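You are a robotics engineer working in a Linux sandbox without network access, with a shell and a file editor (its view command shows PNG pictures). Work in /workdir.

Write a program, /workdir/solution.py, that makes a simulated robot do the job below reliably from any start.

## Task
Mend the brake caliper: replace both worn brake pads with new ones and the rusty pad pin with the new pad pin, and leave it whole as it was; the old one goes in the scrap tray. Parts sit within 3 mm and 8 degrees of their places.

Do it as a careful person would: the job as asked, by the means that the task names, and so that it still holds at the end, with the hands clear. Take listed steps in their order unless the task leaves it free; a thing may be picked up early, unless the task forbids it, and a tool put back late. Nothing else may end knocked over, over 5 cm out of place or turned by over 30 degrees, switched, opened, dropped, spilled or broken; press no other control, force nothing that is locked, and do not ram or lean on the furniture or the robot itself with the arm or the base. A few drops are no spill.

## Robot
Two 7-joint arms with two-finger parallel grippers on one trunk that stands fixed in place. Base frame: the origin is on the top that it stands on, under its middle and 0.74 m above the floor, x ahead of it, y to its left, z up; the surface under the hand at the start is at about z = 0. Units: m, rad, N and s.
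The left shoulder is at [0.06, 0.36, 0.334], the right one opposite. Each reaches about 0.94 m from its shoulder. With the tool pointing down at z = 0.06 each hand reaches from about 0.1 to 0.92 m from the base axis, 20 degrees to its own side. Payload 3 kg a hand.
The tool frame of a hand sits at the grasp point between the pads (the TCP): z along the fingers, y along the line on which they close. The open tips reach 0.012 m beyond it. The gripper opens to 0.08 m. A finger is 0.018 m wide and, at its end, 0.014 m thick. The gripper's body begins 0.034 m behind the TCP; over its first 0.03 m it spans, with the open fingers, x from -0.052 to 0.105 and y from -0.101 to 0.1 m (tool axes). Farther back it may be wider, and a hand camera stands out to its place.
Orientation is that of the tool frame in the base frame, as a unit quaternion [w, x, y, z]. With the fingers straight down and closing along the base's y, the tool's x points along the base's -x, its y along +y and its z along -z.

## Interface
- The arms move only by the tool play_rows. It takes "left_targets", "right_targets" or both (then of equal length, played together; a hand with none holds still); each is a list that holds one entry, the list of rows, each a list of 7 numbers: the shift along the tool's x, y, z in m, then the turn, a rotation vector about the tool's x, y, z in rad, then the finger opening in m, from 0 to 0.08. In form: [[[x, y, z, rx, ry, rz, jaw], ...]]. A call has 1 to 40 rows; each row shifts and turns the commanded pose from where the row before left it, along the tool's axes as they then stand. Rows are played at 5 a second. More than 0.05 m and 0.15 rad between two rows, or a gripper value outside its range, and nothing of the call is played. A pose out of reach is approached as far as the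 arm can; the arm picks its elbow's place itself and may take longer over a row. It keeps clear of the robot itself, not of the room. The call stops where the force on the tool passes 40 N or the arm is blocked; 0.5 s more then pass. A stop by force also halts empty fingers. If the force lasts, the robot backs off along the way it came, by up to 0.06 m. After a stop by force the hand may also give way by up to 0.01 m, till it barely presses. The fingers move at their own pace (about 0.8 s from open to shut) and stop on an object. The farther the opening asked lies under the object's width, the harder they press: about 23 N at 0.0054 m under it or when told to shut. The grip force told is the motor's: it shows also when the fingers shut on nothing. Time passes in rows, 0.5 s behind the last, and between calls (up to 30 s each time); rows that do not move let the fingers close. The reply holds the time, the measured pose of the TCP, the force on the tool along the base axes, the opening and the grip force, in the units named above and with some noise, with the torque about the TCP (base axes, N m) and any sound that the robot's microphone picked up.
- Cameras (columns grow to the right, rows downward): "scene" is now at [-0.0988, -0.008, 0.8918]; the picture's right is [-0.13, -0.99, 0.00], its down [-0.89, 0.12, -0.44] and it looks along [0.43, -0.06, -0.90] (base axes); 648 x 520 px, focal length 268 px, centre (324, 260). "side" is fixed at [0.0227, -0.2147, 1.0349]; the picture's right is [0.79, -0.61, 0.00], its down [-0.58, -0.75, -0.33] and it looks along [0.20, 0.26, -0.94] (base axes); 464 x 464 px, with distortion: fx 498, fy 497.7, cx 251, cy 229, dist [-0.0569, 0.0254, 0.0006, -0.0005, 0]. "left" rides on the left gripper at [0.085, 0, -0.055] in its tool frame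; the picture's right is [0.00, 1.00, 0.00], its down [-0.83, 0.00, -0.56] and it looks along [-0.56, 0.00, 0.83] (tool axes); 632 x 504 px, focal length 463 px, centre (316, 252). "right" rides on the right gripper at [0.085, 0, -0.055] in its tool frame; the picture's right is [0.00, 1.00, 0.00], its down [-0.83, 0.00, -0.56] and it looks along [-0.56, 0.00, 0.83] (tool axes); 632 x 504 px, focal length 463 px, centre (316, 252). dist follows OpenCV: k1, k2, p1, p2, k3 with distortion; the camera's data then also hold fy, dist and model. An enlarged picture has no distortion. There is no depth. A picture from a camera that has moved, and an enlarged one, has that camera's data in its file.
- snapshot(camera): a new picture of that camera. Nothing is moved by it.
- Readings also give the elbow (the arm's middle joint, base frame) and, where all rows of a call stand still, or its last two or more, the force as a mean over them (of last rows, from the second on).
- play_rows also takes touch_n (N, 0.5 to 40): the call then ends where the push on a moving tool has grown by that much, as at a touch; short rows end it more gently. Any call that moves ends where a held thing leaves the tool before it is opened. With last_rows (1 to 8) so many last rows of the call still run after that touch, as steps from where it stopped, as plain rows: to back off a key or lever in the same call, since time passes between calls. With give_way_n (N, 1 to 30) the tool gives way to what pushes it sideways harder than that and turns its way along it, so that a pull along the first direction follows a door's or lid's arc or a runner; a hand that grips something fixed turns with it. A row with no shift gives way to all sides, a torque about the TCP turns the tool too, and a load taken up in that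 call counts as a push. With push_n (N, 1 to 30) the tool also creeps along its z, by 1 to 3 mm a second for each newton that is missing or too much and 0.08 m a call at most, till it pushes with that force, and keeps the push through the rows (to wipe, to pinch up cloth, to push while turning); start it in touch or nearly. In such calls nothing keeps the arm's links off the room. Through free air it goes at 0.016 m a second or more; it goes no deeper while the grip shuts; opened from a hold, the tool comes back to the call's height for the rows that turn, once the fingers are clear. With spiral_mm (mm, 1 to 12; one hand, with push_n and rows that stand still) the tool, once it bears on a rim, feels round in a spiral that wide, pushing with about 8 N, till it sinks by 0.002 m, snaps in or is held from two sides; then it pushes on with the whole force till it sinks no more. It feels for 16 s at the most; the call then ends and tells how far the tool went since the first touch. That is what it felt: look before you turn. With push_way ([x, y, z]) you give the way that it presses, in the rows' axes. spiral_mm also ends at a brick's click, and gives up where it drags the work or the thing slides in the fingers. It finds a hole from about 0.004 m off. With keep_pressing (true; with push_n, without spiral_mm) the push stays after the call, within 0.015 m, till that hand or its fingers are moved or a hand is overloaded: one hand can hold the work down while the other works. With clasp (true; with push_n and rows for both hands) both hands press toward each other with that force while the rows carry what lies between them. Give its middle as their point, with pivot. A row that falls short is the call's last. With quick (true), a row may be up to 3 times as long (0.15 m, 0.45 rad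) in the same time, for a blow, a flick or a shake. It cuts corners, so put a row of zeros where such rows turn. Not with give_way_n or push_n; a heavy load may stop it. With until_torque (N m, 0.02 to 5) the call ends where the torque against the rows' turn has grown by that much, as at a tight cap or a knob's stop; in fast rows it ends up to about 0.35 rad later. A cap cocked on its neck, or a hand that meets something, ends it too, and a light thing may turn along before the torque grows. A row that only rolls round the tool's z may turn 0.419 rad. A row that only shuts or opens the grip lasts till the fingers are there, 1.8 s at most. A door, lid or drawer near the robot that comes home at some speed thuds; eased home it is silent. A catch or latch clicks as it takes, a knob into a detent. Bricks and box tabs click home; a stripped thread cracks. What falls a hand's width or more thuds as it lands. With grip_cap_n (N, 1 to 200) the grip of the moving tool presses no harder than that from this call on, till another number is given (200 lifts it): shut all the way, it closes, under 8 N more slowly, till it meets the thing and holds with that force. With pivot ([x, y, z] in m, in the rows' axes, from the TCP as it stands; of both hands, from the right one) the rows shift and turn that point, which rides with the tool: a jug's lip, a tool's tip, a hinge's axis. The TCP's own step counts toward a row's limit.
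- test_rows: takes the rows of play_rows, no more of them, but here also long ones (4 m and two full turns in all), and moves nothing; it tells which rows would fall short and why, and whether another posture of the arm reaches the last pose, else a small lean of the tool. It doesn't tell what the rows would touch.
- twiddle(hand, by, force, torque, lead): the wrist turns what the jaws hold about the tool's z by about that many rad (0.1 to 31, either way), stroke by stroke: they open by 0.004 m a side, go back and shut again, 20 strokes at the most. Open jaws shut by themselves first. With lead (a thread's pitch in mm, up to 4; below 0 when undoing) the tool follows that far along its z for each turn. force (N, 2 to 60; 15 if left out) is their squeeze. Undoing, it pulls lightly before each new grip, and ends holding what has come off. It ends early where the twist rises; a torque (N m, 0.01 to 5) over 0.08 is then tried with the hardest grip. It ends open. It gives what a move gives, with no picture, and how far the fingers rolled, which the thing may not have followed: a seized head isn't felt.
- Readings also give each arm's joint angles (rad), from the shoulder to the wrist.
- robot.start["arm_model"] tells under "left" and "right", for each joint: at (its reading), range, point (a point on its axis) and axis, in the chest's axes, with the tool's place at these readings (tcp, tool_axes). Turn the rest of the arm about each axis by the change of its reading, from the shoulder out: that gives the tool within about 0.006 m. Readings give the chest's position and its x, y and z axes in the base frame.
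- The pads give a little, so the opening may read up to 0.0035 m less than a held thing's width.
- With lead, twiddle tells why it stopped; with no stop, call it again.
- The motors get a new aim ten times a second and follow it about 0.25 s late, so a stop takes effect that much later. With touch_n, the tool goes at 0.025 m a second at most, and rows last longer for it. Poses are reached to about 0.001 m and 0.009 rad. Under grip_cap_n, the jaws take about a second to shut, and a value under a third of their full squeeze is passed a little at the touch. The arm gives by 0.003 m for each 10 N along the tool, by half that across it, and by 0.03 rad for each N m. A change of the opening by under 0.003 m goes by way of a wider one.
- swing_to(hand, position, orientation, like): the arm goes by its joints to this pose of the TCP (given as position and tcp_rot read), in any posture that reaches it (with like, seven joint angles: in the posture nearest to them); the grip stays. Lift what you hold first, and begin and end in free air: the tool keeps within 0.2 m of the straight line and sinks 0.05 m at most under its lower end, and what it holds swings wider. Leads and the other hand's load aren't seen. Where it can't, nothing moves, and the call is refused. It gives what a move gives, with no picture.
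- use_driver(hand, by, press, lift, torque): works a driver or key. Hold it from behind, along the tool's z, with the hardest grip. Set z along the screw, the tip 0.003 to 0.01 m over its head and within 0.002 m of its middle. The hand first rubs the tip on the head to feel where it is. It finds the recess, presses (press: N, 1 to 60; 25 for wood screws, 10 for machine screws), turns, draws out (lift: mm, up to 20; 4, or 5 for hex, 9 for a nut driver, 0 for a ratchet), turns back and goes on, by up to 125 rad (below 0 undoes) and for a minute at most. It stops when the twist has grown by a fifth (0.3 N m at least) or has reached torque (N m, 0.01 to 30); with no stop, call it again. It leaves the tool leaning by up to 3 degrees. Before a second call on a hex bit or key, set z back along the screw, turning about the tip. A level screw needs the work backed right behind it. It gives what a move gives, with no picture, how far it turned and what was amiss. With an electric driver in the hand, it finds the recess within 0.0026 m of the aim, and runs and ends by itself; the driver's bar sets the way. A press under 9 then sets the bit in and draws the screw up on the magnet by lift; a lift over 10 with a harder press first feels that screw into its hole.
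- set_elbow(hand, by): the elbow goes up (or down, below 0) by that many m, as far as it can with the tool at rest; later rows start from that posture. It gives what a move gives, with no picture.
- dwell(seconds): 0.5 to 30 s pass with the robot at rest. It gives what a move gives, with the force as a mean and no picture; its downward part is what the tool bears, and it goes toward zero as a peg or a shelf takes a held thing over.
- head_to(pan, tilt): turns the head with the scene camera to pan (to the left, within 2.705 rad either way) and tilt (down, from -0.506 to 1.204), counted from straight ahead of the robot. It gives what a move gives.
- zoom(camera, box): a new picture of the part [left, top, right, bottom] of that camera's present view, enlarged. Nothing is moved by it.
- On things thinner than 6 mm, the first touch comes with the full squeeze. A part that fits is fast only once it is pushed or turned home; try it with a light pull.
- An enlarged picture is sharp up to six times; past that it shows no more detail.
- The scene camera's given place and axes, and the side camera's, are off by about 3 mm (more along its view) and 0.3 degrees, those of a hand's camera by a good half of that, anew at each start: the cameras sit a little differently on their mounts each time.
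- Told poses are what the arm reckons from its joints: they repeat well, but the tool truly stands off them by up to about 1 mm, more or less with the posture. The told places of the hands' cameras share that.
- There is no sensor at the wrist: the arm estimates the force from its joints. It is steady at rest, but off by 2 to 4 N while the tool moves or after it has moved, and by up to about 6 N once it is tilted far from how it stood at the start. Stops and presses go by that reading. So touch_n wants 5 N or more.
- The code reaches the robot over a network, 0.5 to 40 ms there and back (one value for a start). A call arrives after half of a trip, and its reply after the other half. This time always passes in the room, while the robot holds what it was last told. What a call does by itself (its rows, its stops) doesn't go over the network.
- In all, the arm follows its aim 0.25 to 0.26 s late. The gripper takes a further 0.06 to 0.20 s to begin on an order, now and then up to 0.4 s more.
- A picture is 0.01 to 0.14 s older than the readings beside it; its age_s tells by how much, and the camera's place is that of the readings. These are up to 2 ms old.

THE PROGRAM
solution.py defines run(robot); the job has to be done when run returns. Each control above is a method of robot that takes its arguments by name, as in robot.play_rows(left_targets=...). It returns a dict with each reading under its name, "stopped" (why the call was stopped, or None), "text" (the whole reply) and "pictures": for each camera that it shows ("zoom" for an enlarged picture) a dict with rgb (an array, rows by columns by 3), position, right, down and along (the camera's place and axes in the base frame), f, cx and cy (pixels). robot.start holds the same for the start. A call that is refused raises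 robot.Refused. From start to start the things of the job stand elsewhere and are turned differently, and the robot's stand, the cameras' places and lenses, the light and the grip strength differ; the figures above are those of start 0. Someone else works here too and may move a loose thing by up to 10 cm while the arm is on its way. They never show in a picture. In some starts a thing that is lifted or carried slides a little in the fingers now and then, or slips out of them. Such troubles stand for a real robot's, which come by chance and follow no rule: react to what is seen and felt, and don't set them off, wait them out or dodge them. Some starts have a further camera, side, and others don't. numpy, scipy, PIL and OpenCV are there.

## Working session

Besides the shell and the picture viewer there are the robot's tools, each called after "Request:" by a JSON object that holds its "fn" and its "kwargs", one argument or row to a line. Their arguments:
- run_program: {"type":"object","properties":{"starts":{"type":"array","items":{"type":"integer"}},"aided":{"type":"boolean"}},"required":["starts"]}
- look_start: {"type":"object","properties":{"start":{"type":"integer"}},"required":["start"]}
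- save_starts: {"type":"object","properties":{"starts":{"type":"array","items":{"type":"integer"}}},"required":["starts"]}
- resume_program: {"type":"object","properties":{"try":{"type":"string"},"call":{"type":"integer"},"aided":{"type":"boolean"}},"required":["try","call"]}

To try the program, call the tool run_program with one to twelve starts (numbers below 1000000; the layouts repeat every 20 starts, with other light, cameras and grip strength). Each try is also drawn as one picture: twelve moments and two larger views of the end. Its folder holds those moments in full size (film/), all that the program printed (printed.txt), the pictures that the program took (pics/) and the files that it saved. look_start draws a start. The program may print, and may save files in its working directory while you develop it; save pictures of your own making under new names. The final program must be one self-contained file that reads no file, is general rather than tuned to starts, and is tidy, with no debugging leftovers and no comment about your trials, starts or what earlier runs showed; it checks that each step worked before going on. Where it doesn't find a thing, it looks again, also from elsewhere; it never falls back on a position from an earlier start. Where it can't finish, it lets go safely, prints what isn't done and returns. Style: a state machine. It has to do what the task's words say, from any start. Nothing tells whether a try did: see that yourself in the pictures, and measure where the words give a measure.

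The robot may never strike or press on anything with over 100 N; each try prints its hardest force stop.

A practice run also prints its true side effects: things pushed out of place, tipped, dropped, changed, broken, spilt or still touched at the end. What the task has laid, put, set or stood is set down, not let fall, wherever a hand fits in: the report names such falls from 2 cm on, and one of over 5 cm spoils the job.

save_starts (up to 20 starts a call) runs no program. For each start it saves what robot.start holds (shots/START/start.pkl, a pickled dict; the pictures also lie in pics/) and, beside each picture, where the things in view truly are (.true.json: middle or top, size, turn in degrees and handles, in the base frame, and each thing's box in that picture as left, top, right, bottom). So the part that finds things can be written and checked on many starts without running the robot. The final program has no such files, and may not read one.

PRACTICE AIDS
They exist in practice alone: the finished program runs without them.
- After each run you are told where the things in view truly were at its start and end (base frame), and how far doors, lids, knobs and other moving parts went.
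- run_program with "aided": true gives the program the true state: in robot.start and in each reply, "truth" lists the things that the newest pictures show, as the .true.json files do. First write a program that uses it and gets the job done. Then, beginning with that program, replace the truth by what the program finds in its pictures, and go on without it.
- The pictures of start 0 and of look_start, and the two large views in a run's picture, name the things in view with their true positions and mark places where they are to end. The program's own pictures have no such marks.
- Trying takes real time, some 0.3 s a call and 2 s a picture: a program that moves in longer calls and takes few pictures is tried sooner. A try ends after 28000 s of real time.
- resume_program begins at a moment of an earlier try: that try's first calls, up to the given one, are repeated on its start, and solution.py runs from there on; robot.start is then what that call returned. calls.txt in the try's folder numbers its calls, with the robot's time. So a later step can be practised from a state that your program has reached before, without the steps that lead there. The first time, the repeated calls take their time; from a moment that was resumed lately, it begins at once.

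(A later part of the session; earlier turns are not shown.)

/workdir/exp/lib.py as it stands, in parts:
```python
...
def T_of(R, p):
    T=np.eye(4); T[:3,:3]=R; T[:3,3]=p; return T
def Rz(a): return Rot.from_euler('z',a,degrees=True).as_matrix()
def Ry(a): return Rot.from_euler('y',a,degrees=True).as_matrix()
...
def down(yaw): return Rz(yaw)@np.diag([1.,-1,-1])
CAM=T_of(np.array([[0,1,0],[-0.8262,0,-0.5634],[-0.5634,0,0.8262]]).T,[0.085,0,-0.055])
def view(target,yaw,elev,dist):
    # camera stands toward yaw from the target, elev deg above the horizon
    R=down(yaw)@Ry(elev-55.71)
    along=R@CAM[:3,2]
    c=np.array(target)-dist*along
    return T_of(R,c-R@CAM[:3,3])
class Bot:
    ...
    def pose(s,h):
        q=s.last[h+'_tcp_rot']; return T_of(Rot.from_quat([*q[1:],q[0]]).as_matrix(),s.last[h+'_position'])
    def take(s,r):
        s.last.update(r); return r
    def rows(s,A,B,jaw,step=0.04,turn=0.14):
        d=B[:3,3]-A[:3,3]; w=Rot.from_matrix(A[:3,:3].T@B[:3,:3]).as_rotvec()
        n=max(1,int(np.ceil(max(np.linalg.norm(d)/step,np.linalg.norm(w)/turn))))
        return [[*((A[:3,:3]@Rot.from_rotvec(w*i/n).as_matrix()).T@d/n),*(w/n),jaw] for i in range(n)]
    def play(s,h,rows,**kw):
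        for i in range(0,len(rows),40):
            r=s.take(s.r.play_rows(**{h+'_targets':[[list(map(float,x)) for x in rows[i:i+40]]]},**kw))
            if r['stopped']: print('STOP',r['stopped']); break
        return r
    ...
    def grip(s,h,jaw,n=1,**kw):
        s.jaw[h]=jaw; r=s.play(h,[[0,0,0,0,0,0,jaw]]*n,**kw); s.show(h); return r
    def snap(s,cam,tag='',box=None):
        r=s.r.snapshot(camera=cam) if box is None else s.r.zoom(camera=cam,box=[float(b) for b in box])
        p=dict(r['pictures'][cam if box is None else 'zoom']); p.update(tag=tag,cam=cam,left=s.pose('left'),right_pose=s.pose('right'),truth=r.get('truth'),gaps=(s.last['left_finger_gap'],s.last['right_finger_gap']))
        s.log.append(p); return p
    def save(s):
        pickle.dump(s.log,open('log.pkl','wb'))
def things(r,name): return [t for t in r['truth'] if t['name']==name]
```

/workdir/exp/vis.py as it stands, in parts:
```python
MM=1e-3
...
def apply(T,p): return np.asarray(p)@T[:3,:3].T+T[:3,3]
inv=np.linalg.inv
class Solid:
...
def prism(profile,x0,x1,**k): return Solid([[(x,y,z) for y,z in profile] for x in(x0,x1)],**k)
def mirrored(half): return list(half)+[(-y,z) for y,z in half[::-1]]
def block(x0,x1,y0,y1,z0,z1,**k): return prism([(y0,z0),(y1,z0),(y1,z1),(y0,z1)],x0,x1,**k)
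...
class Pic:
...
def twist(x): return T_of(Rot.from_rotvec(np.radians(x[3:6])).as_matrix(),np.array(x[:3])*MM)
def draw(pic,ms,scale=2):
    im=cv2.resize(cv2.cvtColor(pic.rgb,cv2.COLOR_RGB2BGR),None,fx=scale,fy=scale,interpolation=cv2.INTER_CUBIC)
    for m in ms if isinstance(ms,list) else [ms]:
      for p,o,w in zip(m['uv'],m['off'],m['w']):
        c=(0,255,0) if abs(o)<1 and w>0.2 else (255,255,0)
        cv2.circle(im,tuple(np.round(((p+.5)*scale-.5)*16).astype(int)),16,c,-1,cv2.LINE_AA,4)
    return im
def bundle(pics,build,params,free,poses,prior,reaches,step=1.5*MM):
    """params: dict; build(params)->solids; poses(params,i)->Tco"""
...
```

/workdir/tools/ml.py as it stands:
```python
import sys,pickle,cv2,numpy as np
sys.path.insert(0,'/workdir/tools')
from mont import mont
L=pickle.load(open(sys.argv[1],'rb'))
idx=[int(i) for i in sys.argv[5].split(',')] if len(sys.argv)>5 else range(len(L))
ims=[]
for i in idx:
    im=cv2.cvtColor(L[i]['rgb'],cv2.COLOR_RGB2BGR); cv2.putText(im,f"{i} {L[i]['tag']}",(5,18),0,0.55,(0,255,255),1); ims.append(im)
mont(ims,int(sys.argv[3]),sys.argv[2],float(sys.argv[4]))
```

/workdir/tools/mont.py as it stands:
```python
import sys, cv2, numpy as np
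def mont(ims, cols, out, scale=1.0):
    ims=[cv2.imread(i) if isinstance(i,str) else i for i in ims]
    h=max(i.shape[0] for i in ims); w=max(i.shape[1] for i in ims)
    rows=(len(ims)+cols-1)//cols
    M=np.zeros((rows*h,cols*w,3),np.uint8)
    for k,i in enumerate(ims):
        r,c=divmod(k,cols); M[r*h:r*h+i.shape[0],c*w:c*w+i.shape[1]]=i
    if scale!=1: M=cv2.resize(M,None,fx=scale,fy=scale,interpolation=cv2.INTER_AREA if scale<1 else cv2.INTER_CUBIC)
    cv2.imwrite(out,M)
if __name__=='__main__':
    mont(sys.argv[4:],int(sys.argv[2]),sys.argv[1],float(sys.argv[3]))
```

View /workdir/tmp/m.png

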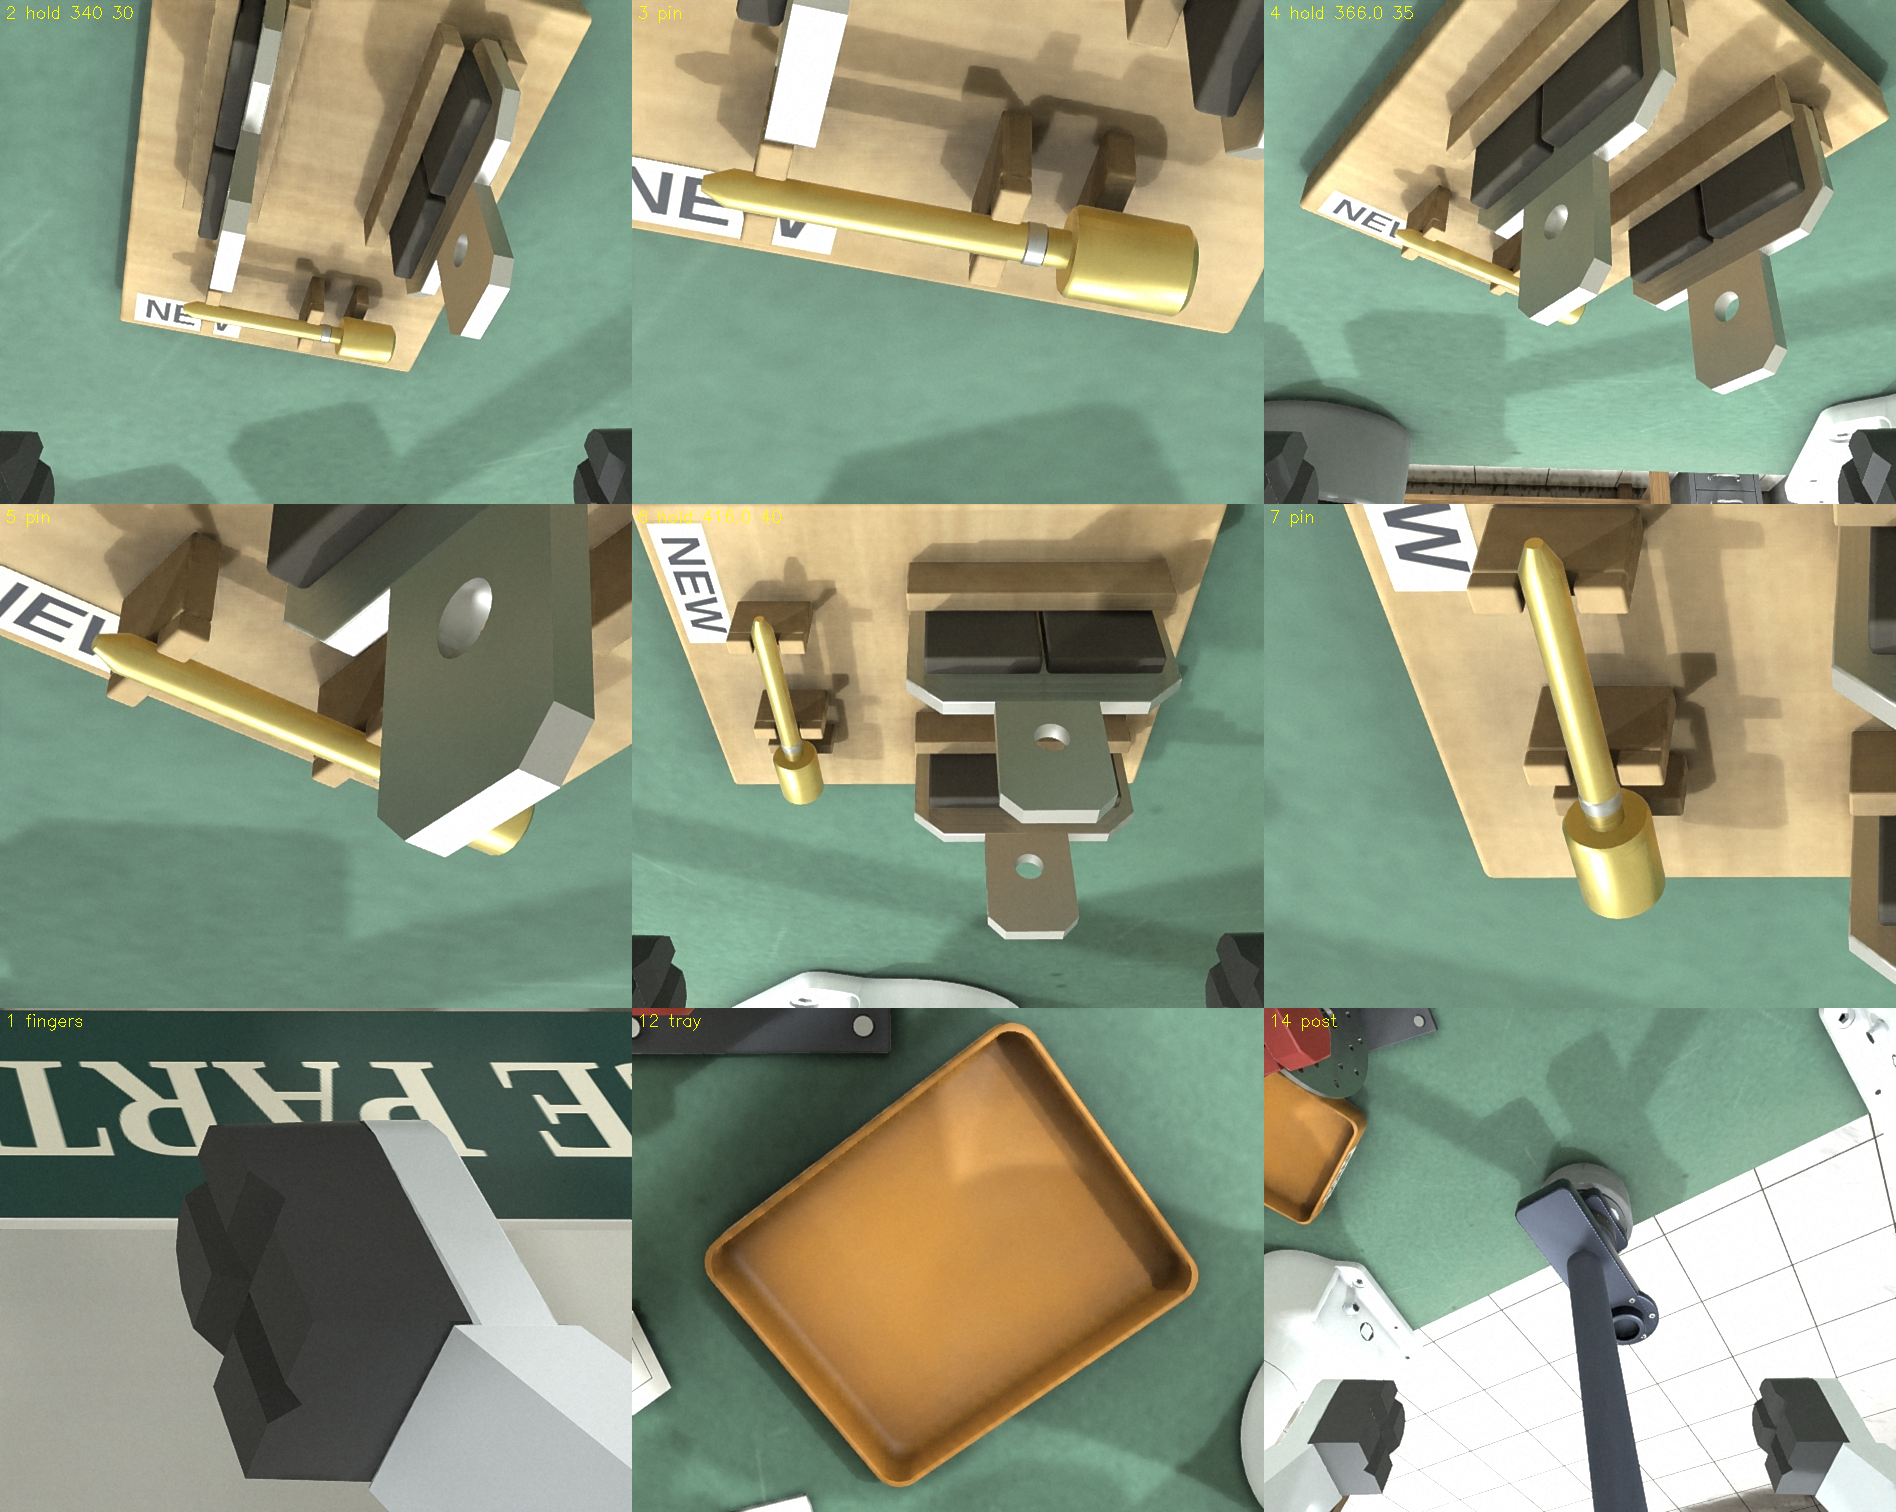

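```bash
cd /workdir && cat > exp/fit_hold.py <<'EOF'
exec(open('/workdir/exp/lib.py').read()); exec(open('/workdir/exp/vis.py').read())
import sys; sys.path.insert(0,'/workdir/tools'); from mont import mont
L=pickle.load(open('/workdir/runs/003_start18/log.pkl','rb'))[10:15]; L2=pickle.load(open('/workdir/runs/004_start12/log.pkl','rb'))[2:12]
pics=[Pic(d) for d in L+L2]; grp=['a']*5+['b']*10
def build(p):
    S=[block(-p['bx'],p['bx'],-p['by'],p['by'],0,p['bz'])]
    for x0 in(p['p1'],p['p2']):
        y0=p['py']
        sh=lambda pr:[(y+y0,z+12) for y,z in pr]
        S.append(prism(sh(mirrored([(7,63),(11,59),(11,p['st']-1)])),x0+.5,x0+4.5))
        S.append(prism(sh(mirrored([(p['sy'],p['st']),(p['sw'],p['sz']),(p['sw'],p['sz2']),(p['sb'],0)])),x0+.5,x0+4.5))
        S.append(block(x0-p['lx'],x0+.5,y0-p['ly'],y0+p['ly'],12+p['lz0'],12+p['lz1']))
        a=np.arange(16)*np.pi/8
        S.append(prism(sh(zip(p['hole']*np.cos(a),p['holez']+p['hole']*np.sin(a))),x0+.5,x0+4.5,hole=True))
        for s in(1,-1): S.append(block(x0+s*p['ri'],x0+s*p['ro'],y0-p['ry'],y0+p['ry'],11,p['rz']))
    y0=p['ny']; h=p['hx']
    def tn(pr):
        a=np.arange(24)*np.pi/12
        return Solid([np.c_[np.full(24,x),y0+r*np.cos(a),p['nz']+r*np.sin(a)] for x,r in pr])
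    S.append(tn([(h,6),(h+p['hl']-1,6),(h+p['hl'],p['hr2'])]))
    S.append(tn([(h-p['len'],p['tr']),(h-p['len']+p['tl'],p['sr']),(h,p['sr'])]))
    for x in(p['k1'],p['k2']):
        for s in(1,-1): S.append(block(x-p['kt'],x+p['kt'],y0+s*p['ki'],y0+s*p['ko'],11,p['kz']))
    S.append(block(p['k3']-p['kt'],p['k3']+p['kt'],y0-p['k3w'],y0+p['k3w'],11,p['k3z']))
    return S
P=dict(bx=46,by=60,bz=12,p1=25,p2=-25,py=25,st=37,sy=23,sw=30,sz=31,sz2=4,sb=26,lx=4.5,ly=26,lz0=3,lz1=30,hole=3,holez=45,ri=5,ro=9.5,ry=28,rz=23,ny=-38,hx=16.5,nz=27,hl=16,hr2=5,len=47,tr=1,tl=4,sr=2.5,k1=-22,k2=7,kt=2,ki=3,ko=8.5,kz=27,k3=21,k3w=8,k3z=21)
dims=list(P)
P.update(ax=255,ay=-182,ayaw=-112,az=0,bX=249,bY=-118,byaw=-124,bZ=0); P.update({f'c{g}{i}':0 for i in range(6) for g in 'ab'}); P.update({f'v{j}_{i}':0 for i in range(6) for j in range(15)})
P.update(ca0=1.09,ca1=.5,ca2=.75,ca3=-.23,ca4=.19)
def poses(p,j):
    g=grp[j]
    return inv(pics[j].T@twist([p[f'c{g}{i}']+p[f'v{j}_{i}'] for i in range(6)]))@T_of(Rz(p[g+'yaw']),np.array([p['ax'],p['ay'],p['az']] if g=='a' else [p['bX'],p['bY'],p['bZ']])*MM)
def prior(k):
    if k[0]=='v' : return 0.3 if int(k[-1])<3 else 0.05
    if k[0]=='c': return 2 if int(k[-1])<3 else 0.2
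    return 3
P,ms=bundle(pics,build,P,[k for k in P if k not in dims and k[0]!='v'],poses,prior,[24,16,12,8])
P,ms=bundle(pics,build,P,list(P),poses,prior,[20,16,12,10,8,6,4,3,3])
print({k:round(float(v),2) for k,v in P.items() if k[0]!='v'})
mont([draw(pics[i],ms[i],1.3) for i in(1,7,9,10)],2,'/workdir/tmp/m.png')
EOF
time python3 exp/fit_hold.py
```

```text
inliers 0.29 n 14574
inliers 0.84 n 16392
{'bx': 50.26, 'by': 65.44, 'bz': 10.2, 'p1': 25.18, 'p2': -25.17, 'py': 25.2, 'st': 34.3, 'sy': 22.15, 'sw': 30.06, 'sz': 27.3, 'sz2': 1.76, 'sb': 26.67, 'lx': 4.42, 'ly': 26.06, 'lz0': 2.93, 'lz1': 25.86, 'hole': 3.0, 'holez': 45.0, 'ri': 5.06, 'ro': 9.92, 'ry': 30.09, 'rz': 22.78, 'ny': -38.28, 'hx': 17.33, 'nz': 25.72, 'hl': 15.9, 'hr2': 5.01, 'len': 47.56, 'tr': 0.98, 'tl': 3.45, 'sr': 2.56, 'k1': -22.16, 'k2': 8.06, 'kt': 1.92, 'ki': 3.33, 'ko': 8.92, 'kz': 26.08, 'k3': 22.18, 'k3w': 8.94, 'k3z': 19.33, 'ax': 255.85, 'ay': -182.03, 'ayaw': -112.82, 'az': -1.28, 'bX': 248.96, 'bY': -119.05, 'byaw': -124.33, 'bZ': -0.26, 'ca0': 1.62, 'cb0': 0.78, 'ca1': 1.07, 'cb1': 2.59, 'ca2': 0.12, 'cb2': -1.86, 'ca3': -0.03, 'cb3': 0.15, 'ca4': 0.01, 'cb4': -0.17, 'ca5': 0.49, 'cb5': 0.13}
real	0m13.693s
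user	0m15.755s
sys	0m0.237s
```

View /workdir/tmp/m.png

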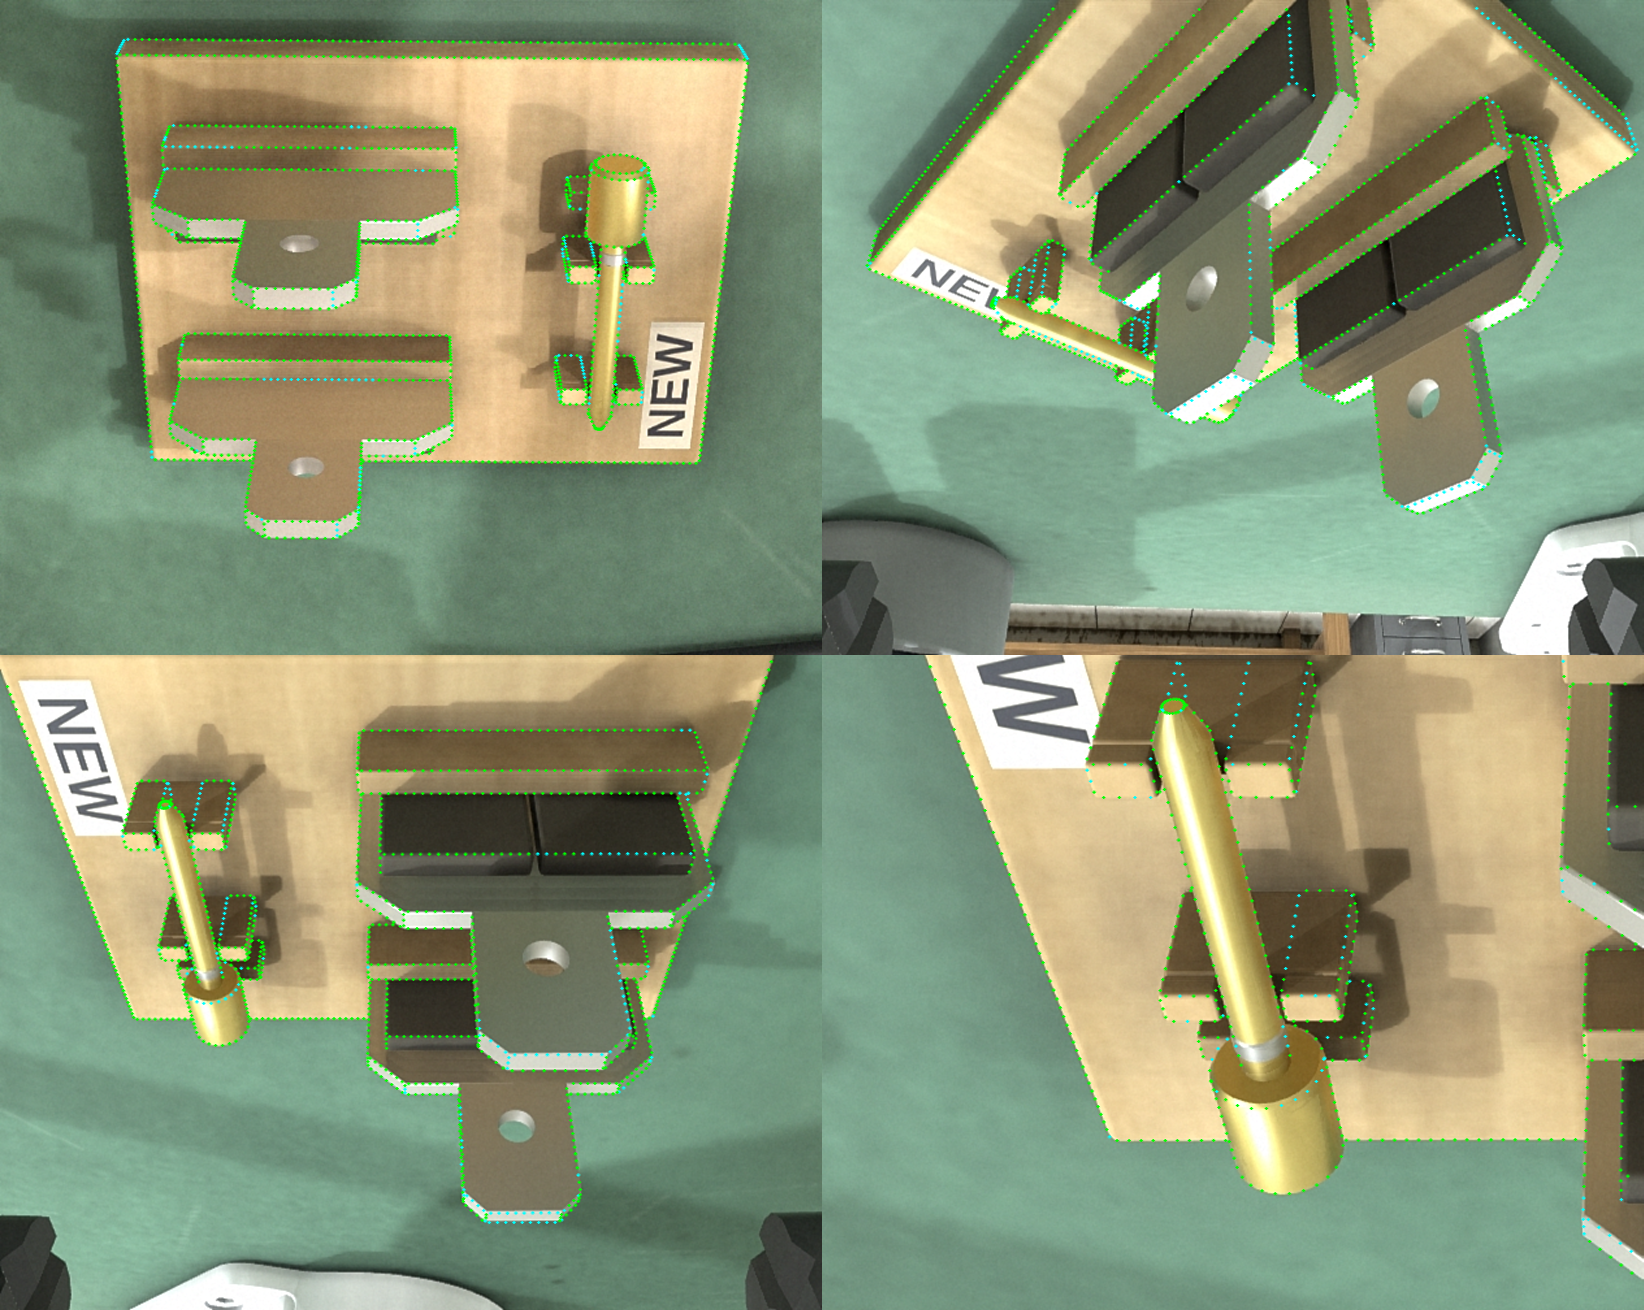

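```bash
cd /workdir && cat > exp/lib2.py <<'EOF'
def zoom_on(b,h,p,half,tag):
    c=apply(inv(b.pose(h)@CAM),p); u,v=c[:2]/c[2]*463.4+[316,252]; w=min(316,half/c[2]*463.4); hh=w*504/632
    u=np.clip(u,w,632-w); v=np.clip(v,hh,504-hh)
    return b.snap(h,tag,[u-w,v-hh,u+w,v+hh])
def Tr(x=0,y=0,z=0): return T_of(np.eye(3),np.array([x,y,z])*MM)
def TR(R): return T_of(R,[0,0,0])
class Bot2(Bot):
    def __init__(s,r):
        super().__init__(r); s.cmd={h:s.pose(h) for h in('left','right')}
    def go(s,h,*Ts,jaw=None,step=0.04,turn=0.14,tag='',**kw):
        if jaw is not None: s.jaw[h]=jaw
        A=s.cmd[h]; rows=[]
        for B in Ts: rows+=s.rows(A,B,s.jaw[h],step,turn); A=B
        r=s.play(h,rows,**kw); s.cmd[h]=B
        print(tag,end=' '); s.show(h,B); s.extra(r)
        if r['stopped']: s.cmd[h]=s.pose(h)
        return r
    def extra(s,r):
        x=[l for l in r['text'].split('\n') if not l.startswith(('t:','left_','right_','chest','head','right joints','left joints'))]
        if x: print('    >>',x)
    def show(s,h,B=None):
        P=s.pose(h); B=s.cmd[h] if B is None else B
        print(h[0],s.last['t'],'err',((P[:3,3]-B[:3,3])*1e3).round(1),np.degrees(Rot.from_matrix(B[:3,:3].T@P[:3,:3]).as_rotvec()).round(1),'F',s.last[h+'_contact_force'],'gap',s.last[h+'_finger_gap'],s.last[h+'_grasp_force'],'j7',s.last[h+'_joint angles'][6])
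EOF
cat > exp/e3.py <<'EOF'
def run(robot):
    b=Bot2(robot); s=robot.start; h='right'
    C=np.mean([t['centre'] for t in things(s,'worn brake pad')],0); C[2]=0.181; C=T_of(Rz(-105),C)
    np_=things(s,'new brake pad'); hy=np_[0]['yaw']
    H=T_of(Rz(hy),np.mean([t['centre'] for t in np_],0)*[1,1,0])@Tr(y=-25)
    tr=things(s,'scrap tray')[0]; Y=T_of(Rz(tr['yaw']),tr['top'])
    up=lambda T,z:T_of(T[:3,:3],[*T[:2,3],z])
    D=lambda a:TR(down(a))
    b.go('left',T_of(down(180),[0.42,0.42,0.55]))
    G=C@Tr(32,0,8)@D(180)
    b.go(h,up(C@Tr(32)@D(0),.3),up(C@Tr(32)@D(90),.3),up(G,.26),jaw=0.03,tag='over')
    b.snap(h,'over pin')
    b.go(h,G,step=0.015,tag='at pin'); b.grip(h,0.0,2); b.snap(h,'gripped')
    for d in(1,2,3,4,6,10,55):
        b.go(h,G@Tr(-d),step=0.005,tag=f'pull {d}')
    b.snap(h,'pulled')
    P=Y@Tr(20,0,15)@D(90)
    b.go(h,up(G@Tr(-55),.28),up(P,.28),up(P,.05)); b.go(h,P,step=.008,tag='tray'); b.grip(h,0.025); b.go(h,up(P,.28))
    for k,(x,a) in enumerate([(9.5,0),(-9.5,0)]):
        G=C@Tr(x,0,20.5)@D(a)
        b.go(h,up(G,.28),up(G,.23),jaw=0.036); b.snap(h,'over pad'); b.go(h,G,step=.01,tag='at pad'); b.grip(h,0.0,2); b.snap(h,'pad gripped')
        b.go(h,up(G,.21),step=.005,tag='lift'); b.go(h,up(G,.29),step=.01,tag='lift'); b.snap(h,'pad lifted')
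        P=Y@Tr(25,-45+90*k,4)@D(0)@TR(Ry(45))@Tr(0,0,-66)
        b.go(h,up(P,.29),up(P,.09)); b.go(h,P,step=.008,tag='tray'); b.snap(h,'pad in tray'); b.extra(b.grip(h,0.036)); b.go(h,up(P,.28))
    b.go(h,view(C[:3,3],255,85,0.18)); zoom_on(b,h,C[:3,3],0.05,'empty')
    b.go(h,view(C[:3,3],255,45,0.18)); zoom_on(b,h,C[:3,3],0.05,'empty')
    b.go(h,view(C[:3,3],300,70,0.18)); zoom_on(b,h,C[:3,3],0.05,'empty')
    for k,(x0,a) in enumerate([(-25,180),(25,0)]):
        G=H@Tr(x0+2.5,25,57.5+21)@D(0)
        b.go(h,up(G,.29),up(G,.11),jaw=0.036); b.snap(h,'over new'); b.go(h,G,step=.01,tag='at new'); b.grip(h,0.0,2)
        b.go(h,up(G,.11),step=.01,tag='lift'); b.snap(h,'new lifted')
        P=C@TR(Rz(a))@Tr(9.5,0,21)@D(0)
        b.go(h,up(G,.29),up(C@D(a/2),.29),up(P,.29),up(P,.26),tag='above'); b.snap(h,'new above')
        for z in(.243,.23,.202):
            b.go(h,up(P,z),step=.004,touch_n=10,tag=f'insert {z}')
        b.snap(h,'inserted'); b.extra(b.grip(h,0.036)); b.go(h,up(P,.25)); b.snap(h,'released'); b.go(h,up(C@D(a/2),.29))
    G=H@Tr(26.5,-38,26.5+8)@D(180)
    b.go(h,up(H@D(90),.29),up(G,.29),up(G,.08),jaw=0.03); b.snap(h,'over new pin'); b.go(h,G,step=.01,tag='at pin'); b.grip(h,0.0,2); b.snap(h,'pin gripped')
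    b.go(h,up(G,.08),step=.01); b.snap(h,'pin lifted')
    P=C@Tr(31.5,0,8)@D(180)
    b.go(h,up(G,.25),up(P@Tr(-52),.25)); b.go(h,P@Tr(-52),step=.015,tag='before'); b.snap(h,'before'); zoom_on(b,h,apply(C,[.045,0,0]),0.03,'before')
    b.save()
EOF
cat exp/lib.py exp/vis.py exp/lib2.py exp/e3.py > solution.py
```

```text
(no output)
```

Request:
{"fn": "run_program", "kwargs": {
  "starts": [15],
  "aided": true
}}

```text
start 15: the program ran to its end; ended at 119 s after 93 calls; force stops 0; side effects: brake old was dropped, not set down; picture: runs/005_start15/film.png
truly, at the start (base frame, m): new brake pad middle [0.209, -0.15, 0.044], turned -97.0 degrees; new brake pad middle [0.215, -0.101, 0.044], turned -97.0 degrees; new pad pin middle [0.15, -0.119, 0.027], turned 33.0 degrees; worn brake pad middle [0.233, 0.003, 0.168], turned -105.0 degrees; worn brake pad middle [0.237, 0.017, 0.168], turned 75.0 degrees; rusty pad pin middle [0.233, 0.004, 0.181], turned -105.0 degrees; scrap tray top [0.207, 0.195, 0.004], turned -58.0 degrees; brake leaflet middle [0.516, 0.008, 0.133], turned -91.0 degrees
truly, at the end (base frame, m): new brake pad middle [0.209, -0.15, 0.044], turned -97.0 degrees; new brake pad middle [0.215, -0.101, 0.044], turned -97.0 degrees; new pad pin middle [0.15, -0.119, 0.027], turned 33.0 degrees; worn brake pad middle [0.244, 0.237, 0.022], turned 33.0 degrees; worn brake pad middle [0.237, 0.017, 0.168], turned 75.0 degrees; rusty pad pin middle [0.239, 0.193, 0.009], turned 150.0 degrees; scrap tray top [0.207, 0.196, 0.004], turned -59.0 degrees
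04.6  304.4] [ 4.4 10.7 11.1] F [-0.1, -0.8, 1.8] gap 0.0 28.2 j7 -2.705
insert 0.243 r 78.3 err [ -19.4 -101.2  305.4] [ 4.4 10.6 11. ] F [-0.3, -1.1, 1.4] gap 0.0 27.8 j7 -2.705
insert 0.23 r 79.7 err [-20.2 -98.8 305.3] [ 4.4 10.6 11. ] F [-0.6, -0.6, 1.4] gap 0.0 27.7 j7 -2.702
insert 0.202 r 81.6 err [-20.  -93.1 306.4] [ 4.4 10.6 11. ] F [-0.5, -0.2, 2.7] gap 0.0 28.1 j7 -2.69
r 82.7 err [-20.  -93.1 306.4] [ 4.4 10.6 11. ] F [-0.5, -0.1, 2.4] gap 0.036 0.1 j7 -2.69
 r 83.6 err [ -20.1 -102.7  305.1] [ 4.5 10.8 10.8] F [-2.3, -0.4, 1.4] gap 0.036 0.1 j7 -2.707
 r 86.5 err [ -21.4 -109.8  302.6] [10.8 -4.4 11.2] F [-2.0, 0.5, 1.7] gap 0.036 0.1 j7 -1.433
 r 90.2 err [-53.1 -63.4 275.2] [ -2.9 -11.1  11. ] F [-1.0, -0.7, 2.4] gap 0.036 0.0 j7 -0.393
at new r 91.6 err [-53.  -56.1 275.8] [ -2.9 -11.1  10.8] F [-0.4, -0.2, 3.9] gap 0.036 0.1 j7 -0.393
r 92.9 err [-53.  -56.1 275.8] [ -2.9 -11.1  10.8] F [-0.6, -0.2, 3.7] gap 0.0 28.2 j7 -0.393
lift r 94.2 err [-53.1 -62.8 274.9] [ -2.8 -11.2  10.8] F [-0.5, 0.8, 1.2] gap 0.0 27.5 j7 -0.396
above r 97.1 err [ -23.5 -102.4  300.6] [ -4.3 -10.6  10.7] F [0.5, -2.8, 2.9] gap 0.0 28.2 j7 -0.227
insert 0.243 r 98.7 err [-22.9 -99.2 301.3] [ -4.3 -10.6  10.7] F [-0.3, -1.2, 3.3] gap 0.0 28.7 j7 -0.222
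insert 0.23 r 100.0 err [-23.6 -96.8 301.7] [ -4.3 -10.6  10.7] F [-0.5, -0.3, 2.1] gap 0.0 27.6 j7 -0.222
insert 0.202 r 101.9 err [-23.7 -91.5 302.6] [ -4.3 -10.6  10.7] F [-1.7, 0.1, 4.2] gap 0.0 27.8 j7 -0.225
r 103.0 err [-23.7 -91.5 302.6] [ -4.3 -10.6  10.7] F [-1.6, -0.1, 4.0] gap 0.036 0.1 j7 -0.225
 r 103.9 err [ -23.4 -101.   302.1] [ -4.4 -10.7  10.7] F [0.5, 0.3, 0.3] gap 0.036 0.0 j7 -0.223
 r 104.9 err [ -20.9 -110.   302.6] [ -4.3 -10.7  10.8] F [0.1, -1.0, 0.5] gap 0.036 0.0 j7 -0.22
 r 111.6 err [-50.  -45.8 280.7] [ 2.7 11.2 10.6] F [-1.6, -0.3, 2.4] gap 0.03 0.1 j7 -2.519
at pin r 112.5 err [-50.  -41.9 312.5] [ 2.8 11.2 10.8] F [-0.7, 0.6, 2.4] gap 0.03 0.0 j7 -2.545
    >> ['right hand out of reach, approached as far as the arm can: row 2 (row 2: joint 2, 4 at its end (1 is at the shoulder); short by 0.004 m and 0.0 rad)']
r 113.8 err [-50.  -41.8 312.2] [ 2.7 11.2 10.8] F [-0.8, 0.4, 2.4] gap 0.0 28.9 j7 -2.545
 r 115.4 err [-50.4 -51.2 311.5] [ 2.7 11.2 10.8] F [-2.1, 0.3, -1.6] gap 0.0 28.0 j7 -2.541
 r 117.5 err [-36.5 -99.4 319. ] [ 4.5 10.4 10.6] F [-1.9, -1.8, 3.0] gap 0.0 28.0 j7 -2.574
before r 119.0 err [-36.4 -87.3 320.4] [ 4.3 10.6 10.6] F [-3.0, -1.4, 2.6] gap 0.0 28.0 j7 -2.569
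```

```bash
cd /workdir; head -40 runs/005_start15/printed.txt | cut -c1-300; python3 tools/ml.py runs/005_start15/log.pkl tmp/m.png 3 0.8 0,2,3,4,5,6
```

```text
 l 2.7 err [ 0.1  0.3 -0.7] [ 0.1 -0.  -0. ] F [-0.5, -0.7, 1.5] gap 0.0799 0.2 j7 -0.042
over r 10.0 err [-0.1  0.2  0.3] [ 0.   0.2 -0. ] F [-1.7, 0.6, 2.6] gap 0.0302 0.1 j7 -3.264
at pin r 11.6 err [-0.   0.4  0.5] [0.  0.2 0.2] F [-0.8, -0.7, 3.3] gap 0.0302 0.1 j7 -3.274
r 12.9 err [ 0.1 -0.6  0.5] [0.  0.2 0.2] F [-1.0, -1.8, 3.1] gap 0.0106 36.0 j7 -3.274
pull 1 r 13.6 err [0.3 0.4 0.5] [0.  0.2 0.2] F [-0.7, 2.4, 2.8] gap 0.0106 36.5 j7 -3.274
pull 2 r 14.3 err [0.6 1.3 0.5] [0.  0.2 0.2] F [-0.8, 2.7, 2.9] gap 0.0106 36.4 j7 -3.274
pull 3 r 15.0 err [0.9 2.2 0.5] [0.  0.3 0.1] F [-0.3, 6.5, 2.9] gap 0.0106 36.3 j7 -3.276
pull 4 r 15.7 err [0.4 2.1 0.2] [0.  0.3 0.3] F [2.0, 7.7, 2.1] gap 0.0106 36.0 j7 -3.272
pull 6 r 16.5 err [0.5 2.3 0.5] [0.  0.3 0.2] F [2.9, 7.8, 1.6] gap 0.0106 35.9 j7 -3.272
pull 10 r 17.2 err [0.8 2.3 0.4] [0.  0.3 0.1] F [2.2, 8.2, 1.1] gap 0.0106 36.1 j7 -3.274
pull 55 r 19.5 err [-0.2 -0.6  0.1] [0.  0.2 0.2] F [-0.8, 1.3, 2.5] gap 0.0106 35.9 j7 -3.271
    >> ['heard: pop']
 r 23.2 err [ 0.1 -0.   0.8] [ 0.1 -0.1  0.1] F [0.4, -1.5, 2.4] gap 0.0106 35.2 j7 -2.407
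tray r 24.5 err [-0.4  0.3  0.6] [ 0.  -0.1 -0. ] F [0.3, -0.3, 2.0] gap 0.0106 35.8 j7 -2.398
r 25.4 err [-0.4  0.3  0.5] [ 0.  -0.1 -0. ] F [-0.1, -0.5, 2.5] gap 0.0254 0.1 j7 -2.398
 r 27.4 err [ 0.6 -0.7  0.1] [ 0.  -0.1 -0. ] F [0.0, 0.7, 0.6] gap 0.0254 0.1 j7 -2.414
 r 31.9 err [0.5 0.4 0.5] [ 0.2 -0.  -0. ] F [-0.6, -1.1, 1.4] gap 0.0365 0.1 j7 -0.209
at pad r 33.0 err [ 0.3 -0.   0.4] [ 0.2 -0.  -0. ] F [-0.7, -0.3, 2.2] gap 0.0365 0.0 j7 -0.208
r 34.3 err [ 0.3 -0.   0.6] [ 0.2 -0.  -0. ] F [-0.8, -0.1, 2.5] gap 0.0211 36.2 j7 -0.206
lift r 35.2 err [-0.  -0.4  0.4] [ 0.2 -0.  -0. ] F [-1.2, 0.4, -1.6] gap 0.0211 36.0 j7 -0.209
lift r 37.4 err [ 0.5 -0.1  0.7] [ 0.2 -0.  -0. ] F [-0.1, -0.6, -1.9] gap 0.0211 36.2 j7 -0.208
 r 39.5 err [ 13.2 -34.1 200.4] [-3.2 -7.7  8. ] F [0.3, -1.0, -2.0] gap 0.0211 36.5 j7 -0.354
    >> ['right hand out of reach, approached as far as the arm can: row 8 (row 8: the arm would meet the other arm; short by 0.014 m and 0.07 rad)']
tray r 40.2 err [ 13.3 -34.2 235.7] [-3.3 -7.8  8. ] F [0.3, -1.0, -2.2] gap 0.0211 35.8 j7 -0.354
    >> ['right hand out of reach, approached as far as the arm can: row 1 (row 1: the arm would meet the other arm; short by 0.007 m and 0.0 rad)']
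r 41.1 err [ 13.3 -34.2 235.8] [-3.3 -7.8  8. ] F [0.2, -0.7, -1.5] gap 0.036 0.0 j7 -0.354
    >> ['heard: thud']
 r 43.0 err [ 16.4 -67.3 234.1] [-3.2 -8.   8. ] F [-0.9, 1.3, 0.5] gap 0.036 0.0 j7 -0.541
 r 45.9 err [ -9.4 -67.8 207.8] [-3.4 -7.7  8.1] F [-0.6, 0.6, 1.9] gap 0.036 0.1 j7 -0.162
at pad r 47.0 err [-10.  -62.9 208.2] [-3.3 -7.6  8.2] F [0.2, -0.8, 3.2] gap 0.036 0.1 j7 -0.154
r 48.3 err [ -9.9 -63.  208. ] [-3.3 -7.6  8.2] F [-0.1, -0.8, 3.1] gap 0.0 27.8 j7 -0.154
lift r 49.2 err [ -9.7 -64.8 207.8] [-3.3 -7.6  8.2] F [-1.2, -0.7, 1.2] gap 0.0 27.2 j7 -0.155
lift r 51.4 err [ -8.4 -75.9 207. ] [-3.3 -7.6  8.1] F [-2.1, 0.3, -1.0] gap 0.0 27.9 j7 -0.157
 r 53.7 err [ 20.  -94.5 435.7] [ -4.4 -10.8  10.9] F [-0.8, -0.8, 1.0] gap 0.0 27.3 j7 -0.644
    >> ['right hand out of reach, approached as far as the arm can: row 9 (row 9: the arm would meet the other arm; short by 0.015 m and 0.07 rad)']
tray r 55.2 err [ 20.2 -87.5 436.8] [ -4.5 -10.6  11. ] F [-0.3, -0.4, 0.8] gap 0.0 27.8 j7 -0.604
r 56.5 err [ 20.2 -87.5 436.8] [ -4.5 -10.6  11. ] F [0.2, -0.6, 0.2] gap 0.036 0.0 j7 -0.604
 r 58.3 err [  20.8 -115.6  346.5] [ -4.4 -10.6  11. ] F [-0.6, -0.5, -1.2] gap 0.036 0.0 j7 -0.932
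    >> ['right hand out of reach, approached as far as the arm can: row 4 (row 4: the arm is stretched; short by 0.012 m and 0.0 rad)']
 r 60.5 err [ -16.4 -108.7  308.3] [ -9.2 -11.    7.5] F [-0.4, -0.2, 1.3] gap 0.036 0.1 j7 -0.136
```

View /workdir/tmp/m.png

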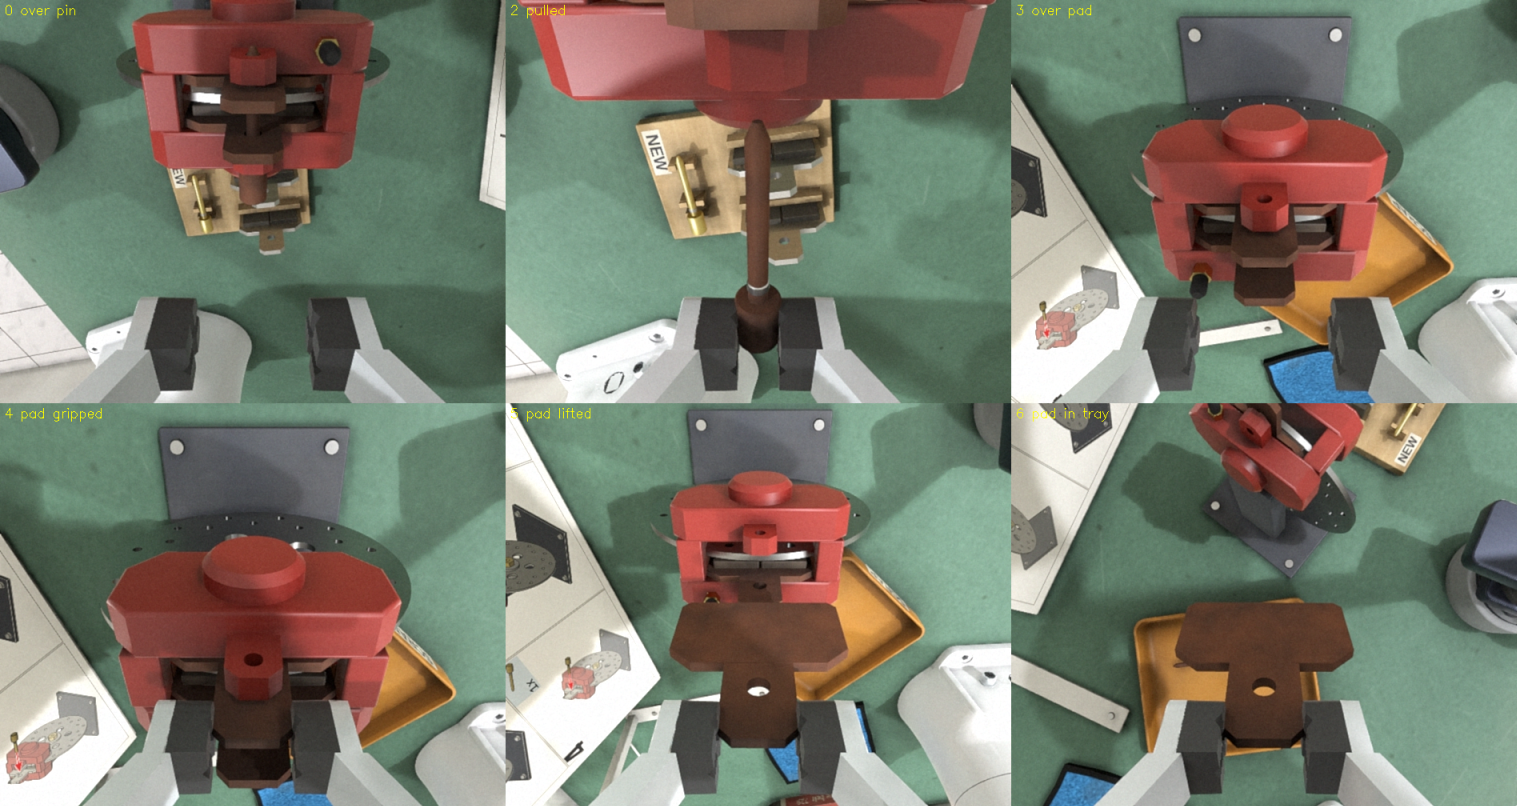

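```bash
cd /workdir && cat > exp/e4.py <<'EOF'
def run(robot):
    b=Bot2(robot); s=robot.start; h='right'
    b.show=lambda *a,**k:None
    up=lambda T,z:T_of(T[:3,:3],[*T[:2,3],z])
    D=lambda a:TR(down(a))
    def state(): return [(t['name'],t.get('centre',t.get('top')),t['yaw'],t.get('tilt')) for t in b.last['truth']]
    st0=state()
    def go(*a,**k):
        r=b.go(*a,**k)
        if r['stopped'] or 'out of reach' in r['text']: raise StopIteration
    def rel():
        t=things(b.last,'new brake pad')[1]; return (apply(inv(b.pose(h)),t['centre'])*1e3).round(0).tolist(),t['tilt']
    try:
        go('left',up(b.pose('left'),.56),T_of(down(215),[0.42,0.62,0.58]))
        for i in range(4):
            t=things(b.last,'new brake pad')[1]
            go(h,up(b.cmd[h],.36),up(T_of(down(t['yaw']),t['centre']),.36),up(T_of(down(t['yaw']),t['centre']),.12),jaw=0.036)
            t=things(b.last,'new brake pad')[1]
            G=T_of(Rz(t['yaw']),t['centre'])@Tr(2.5,0,0)@D(0); G=up(G,.078)
            go(h,up(G,.12),G,step=.012); b.grip(h,0.0,1); r0=rel()
            go(h,up(G,.11),step=.015); r1=rel()
            go(h,up(G,.29),T_of(down(255),[.28,0,.29]),up(G,.29),up(G,.11)); r2=rel()
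            print(b.last['t'],r0,r1,r2)
            go(h,G,step=.008,touch_n=10); b.grip(h,.036)
    except StopIteration:
        print('ended',b.last['t'],b.pose(h)[:3,3],b.last['right_finger_gap']); b.take(robot.dwell(seconds=1))
    print('changed',[x for x in state() if x not in st0])
EOF
cat exp/lib.py exp/vis.py exp/lib2.py exp/e4.py > solution.py
```

```text
(no output)
```

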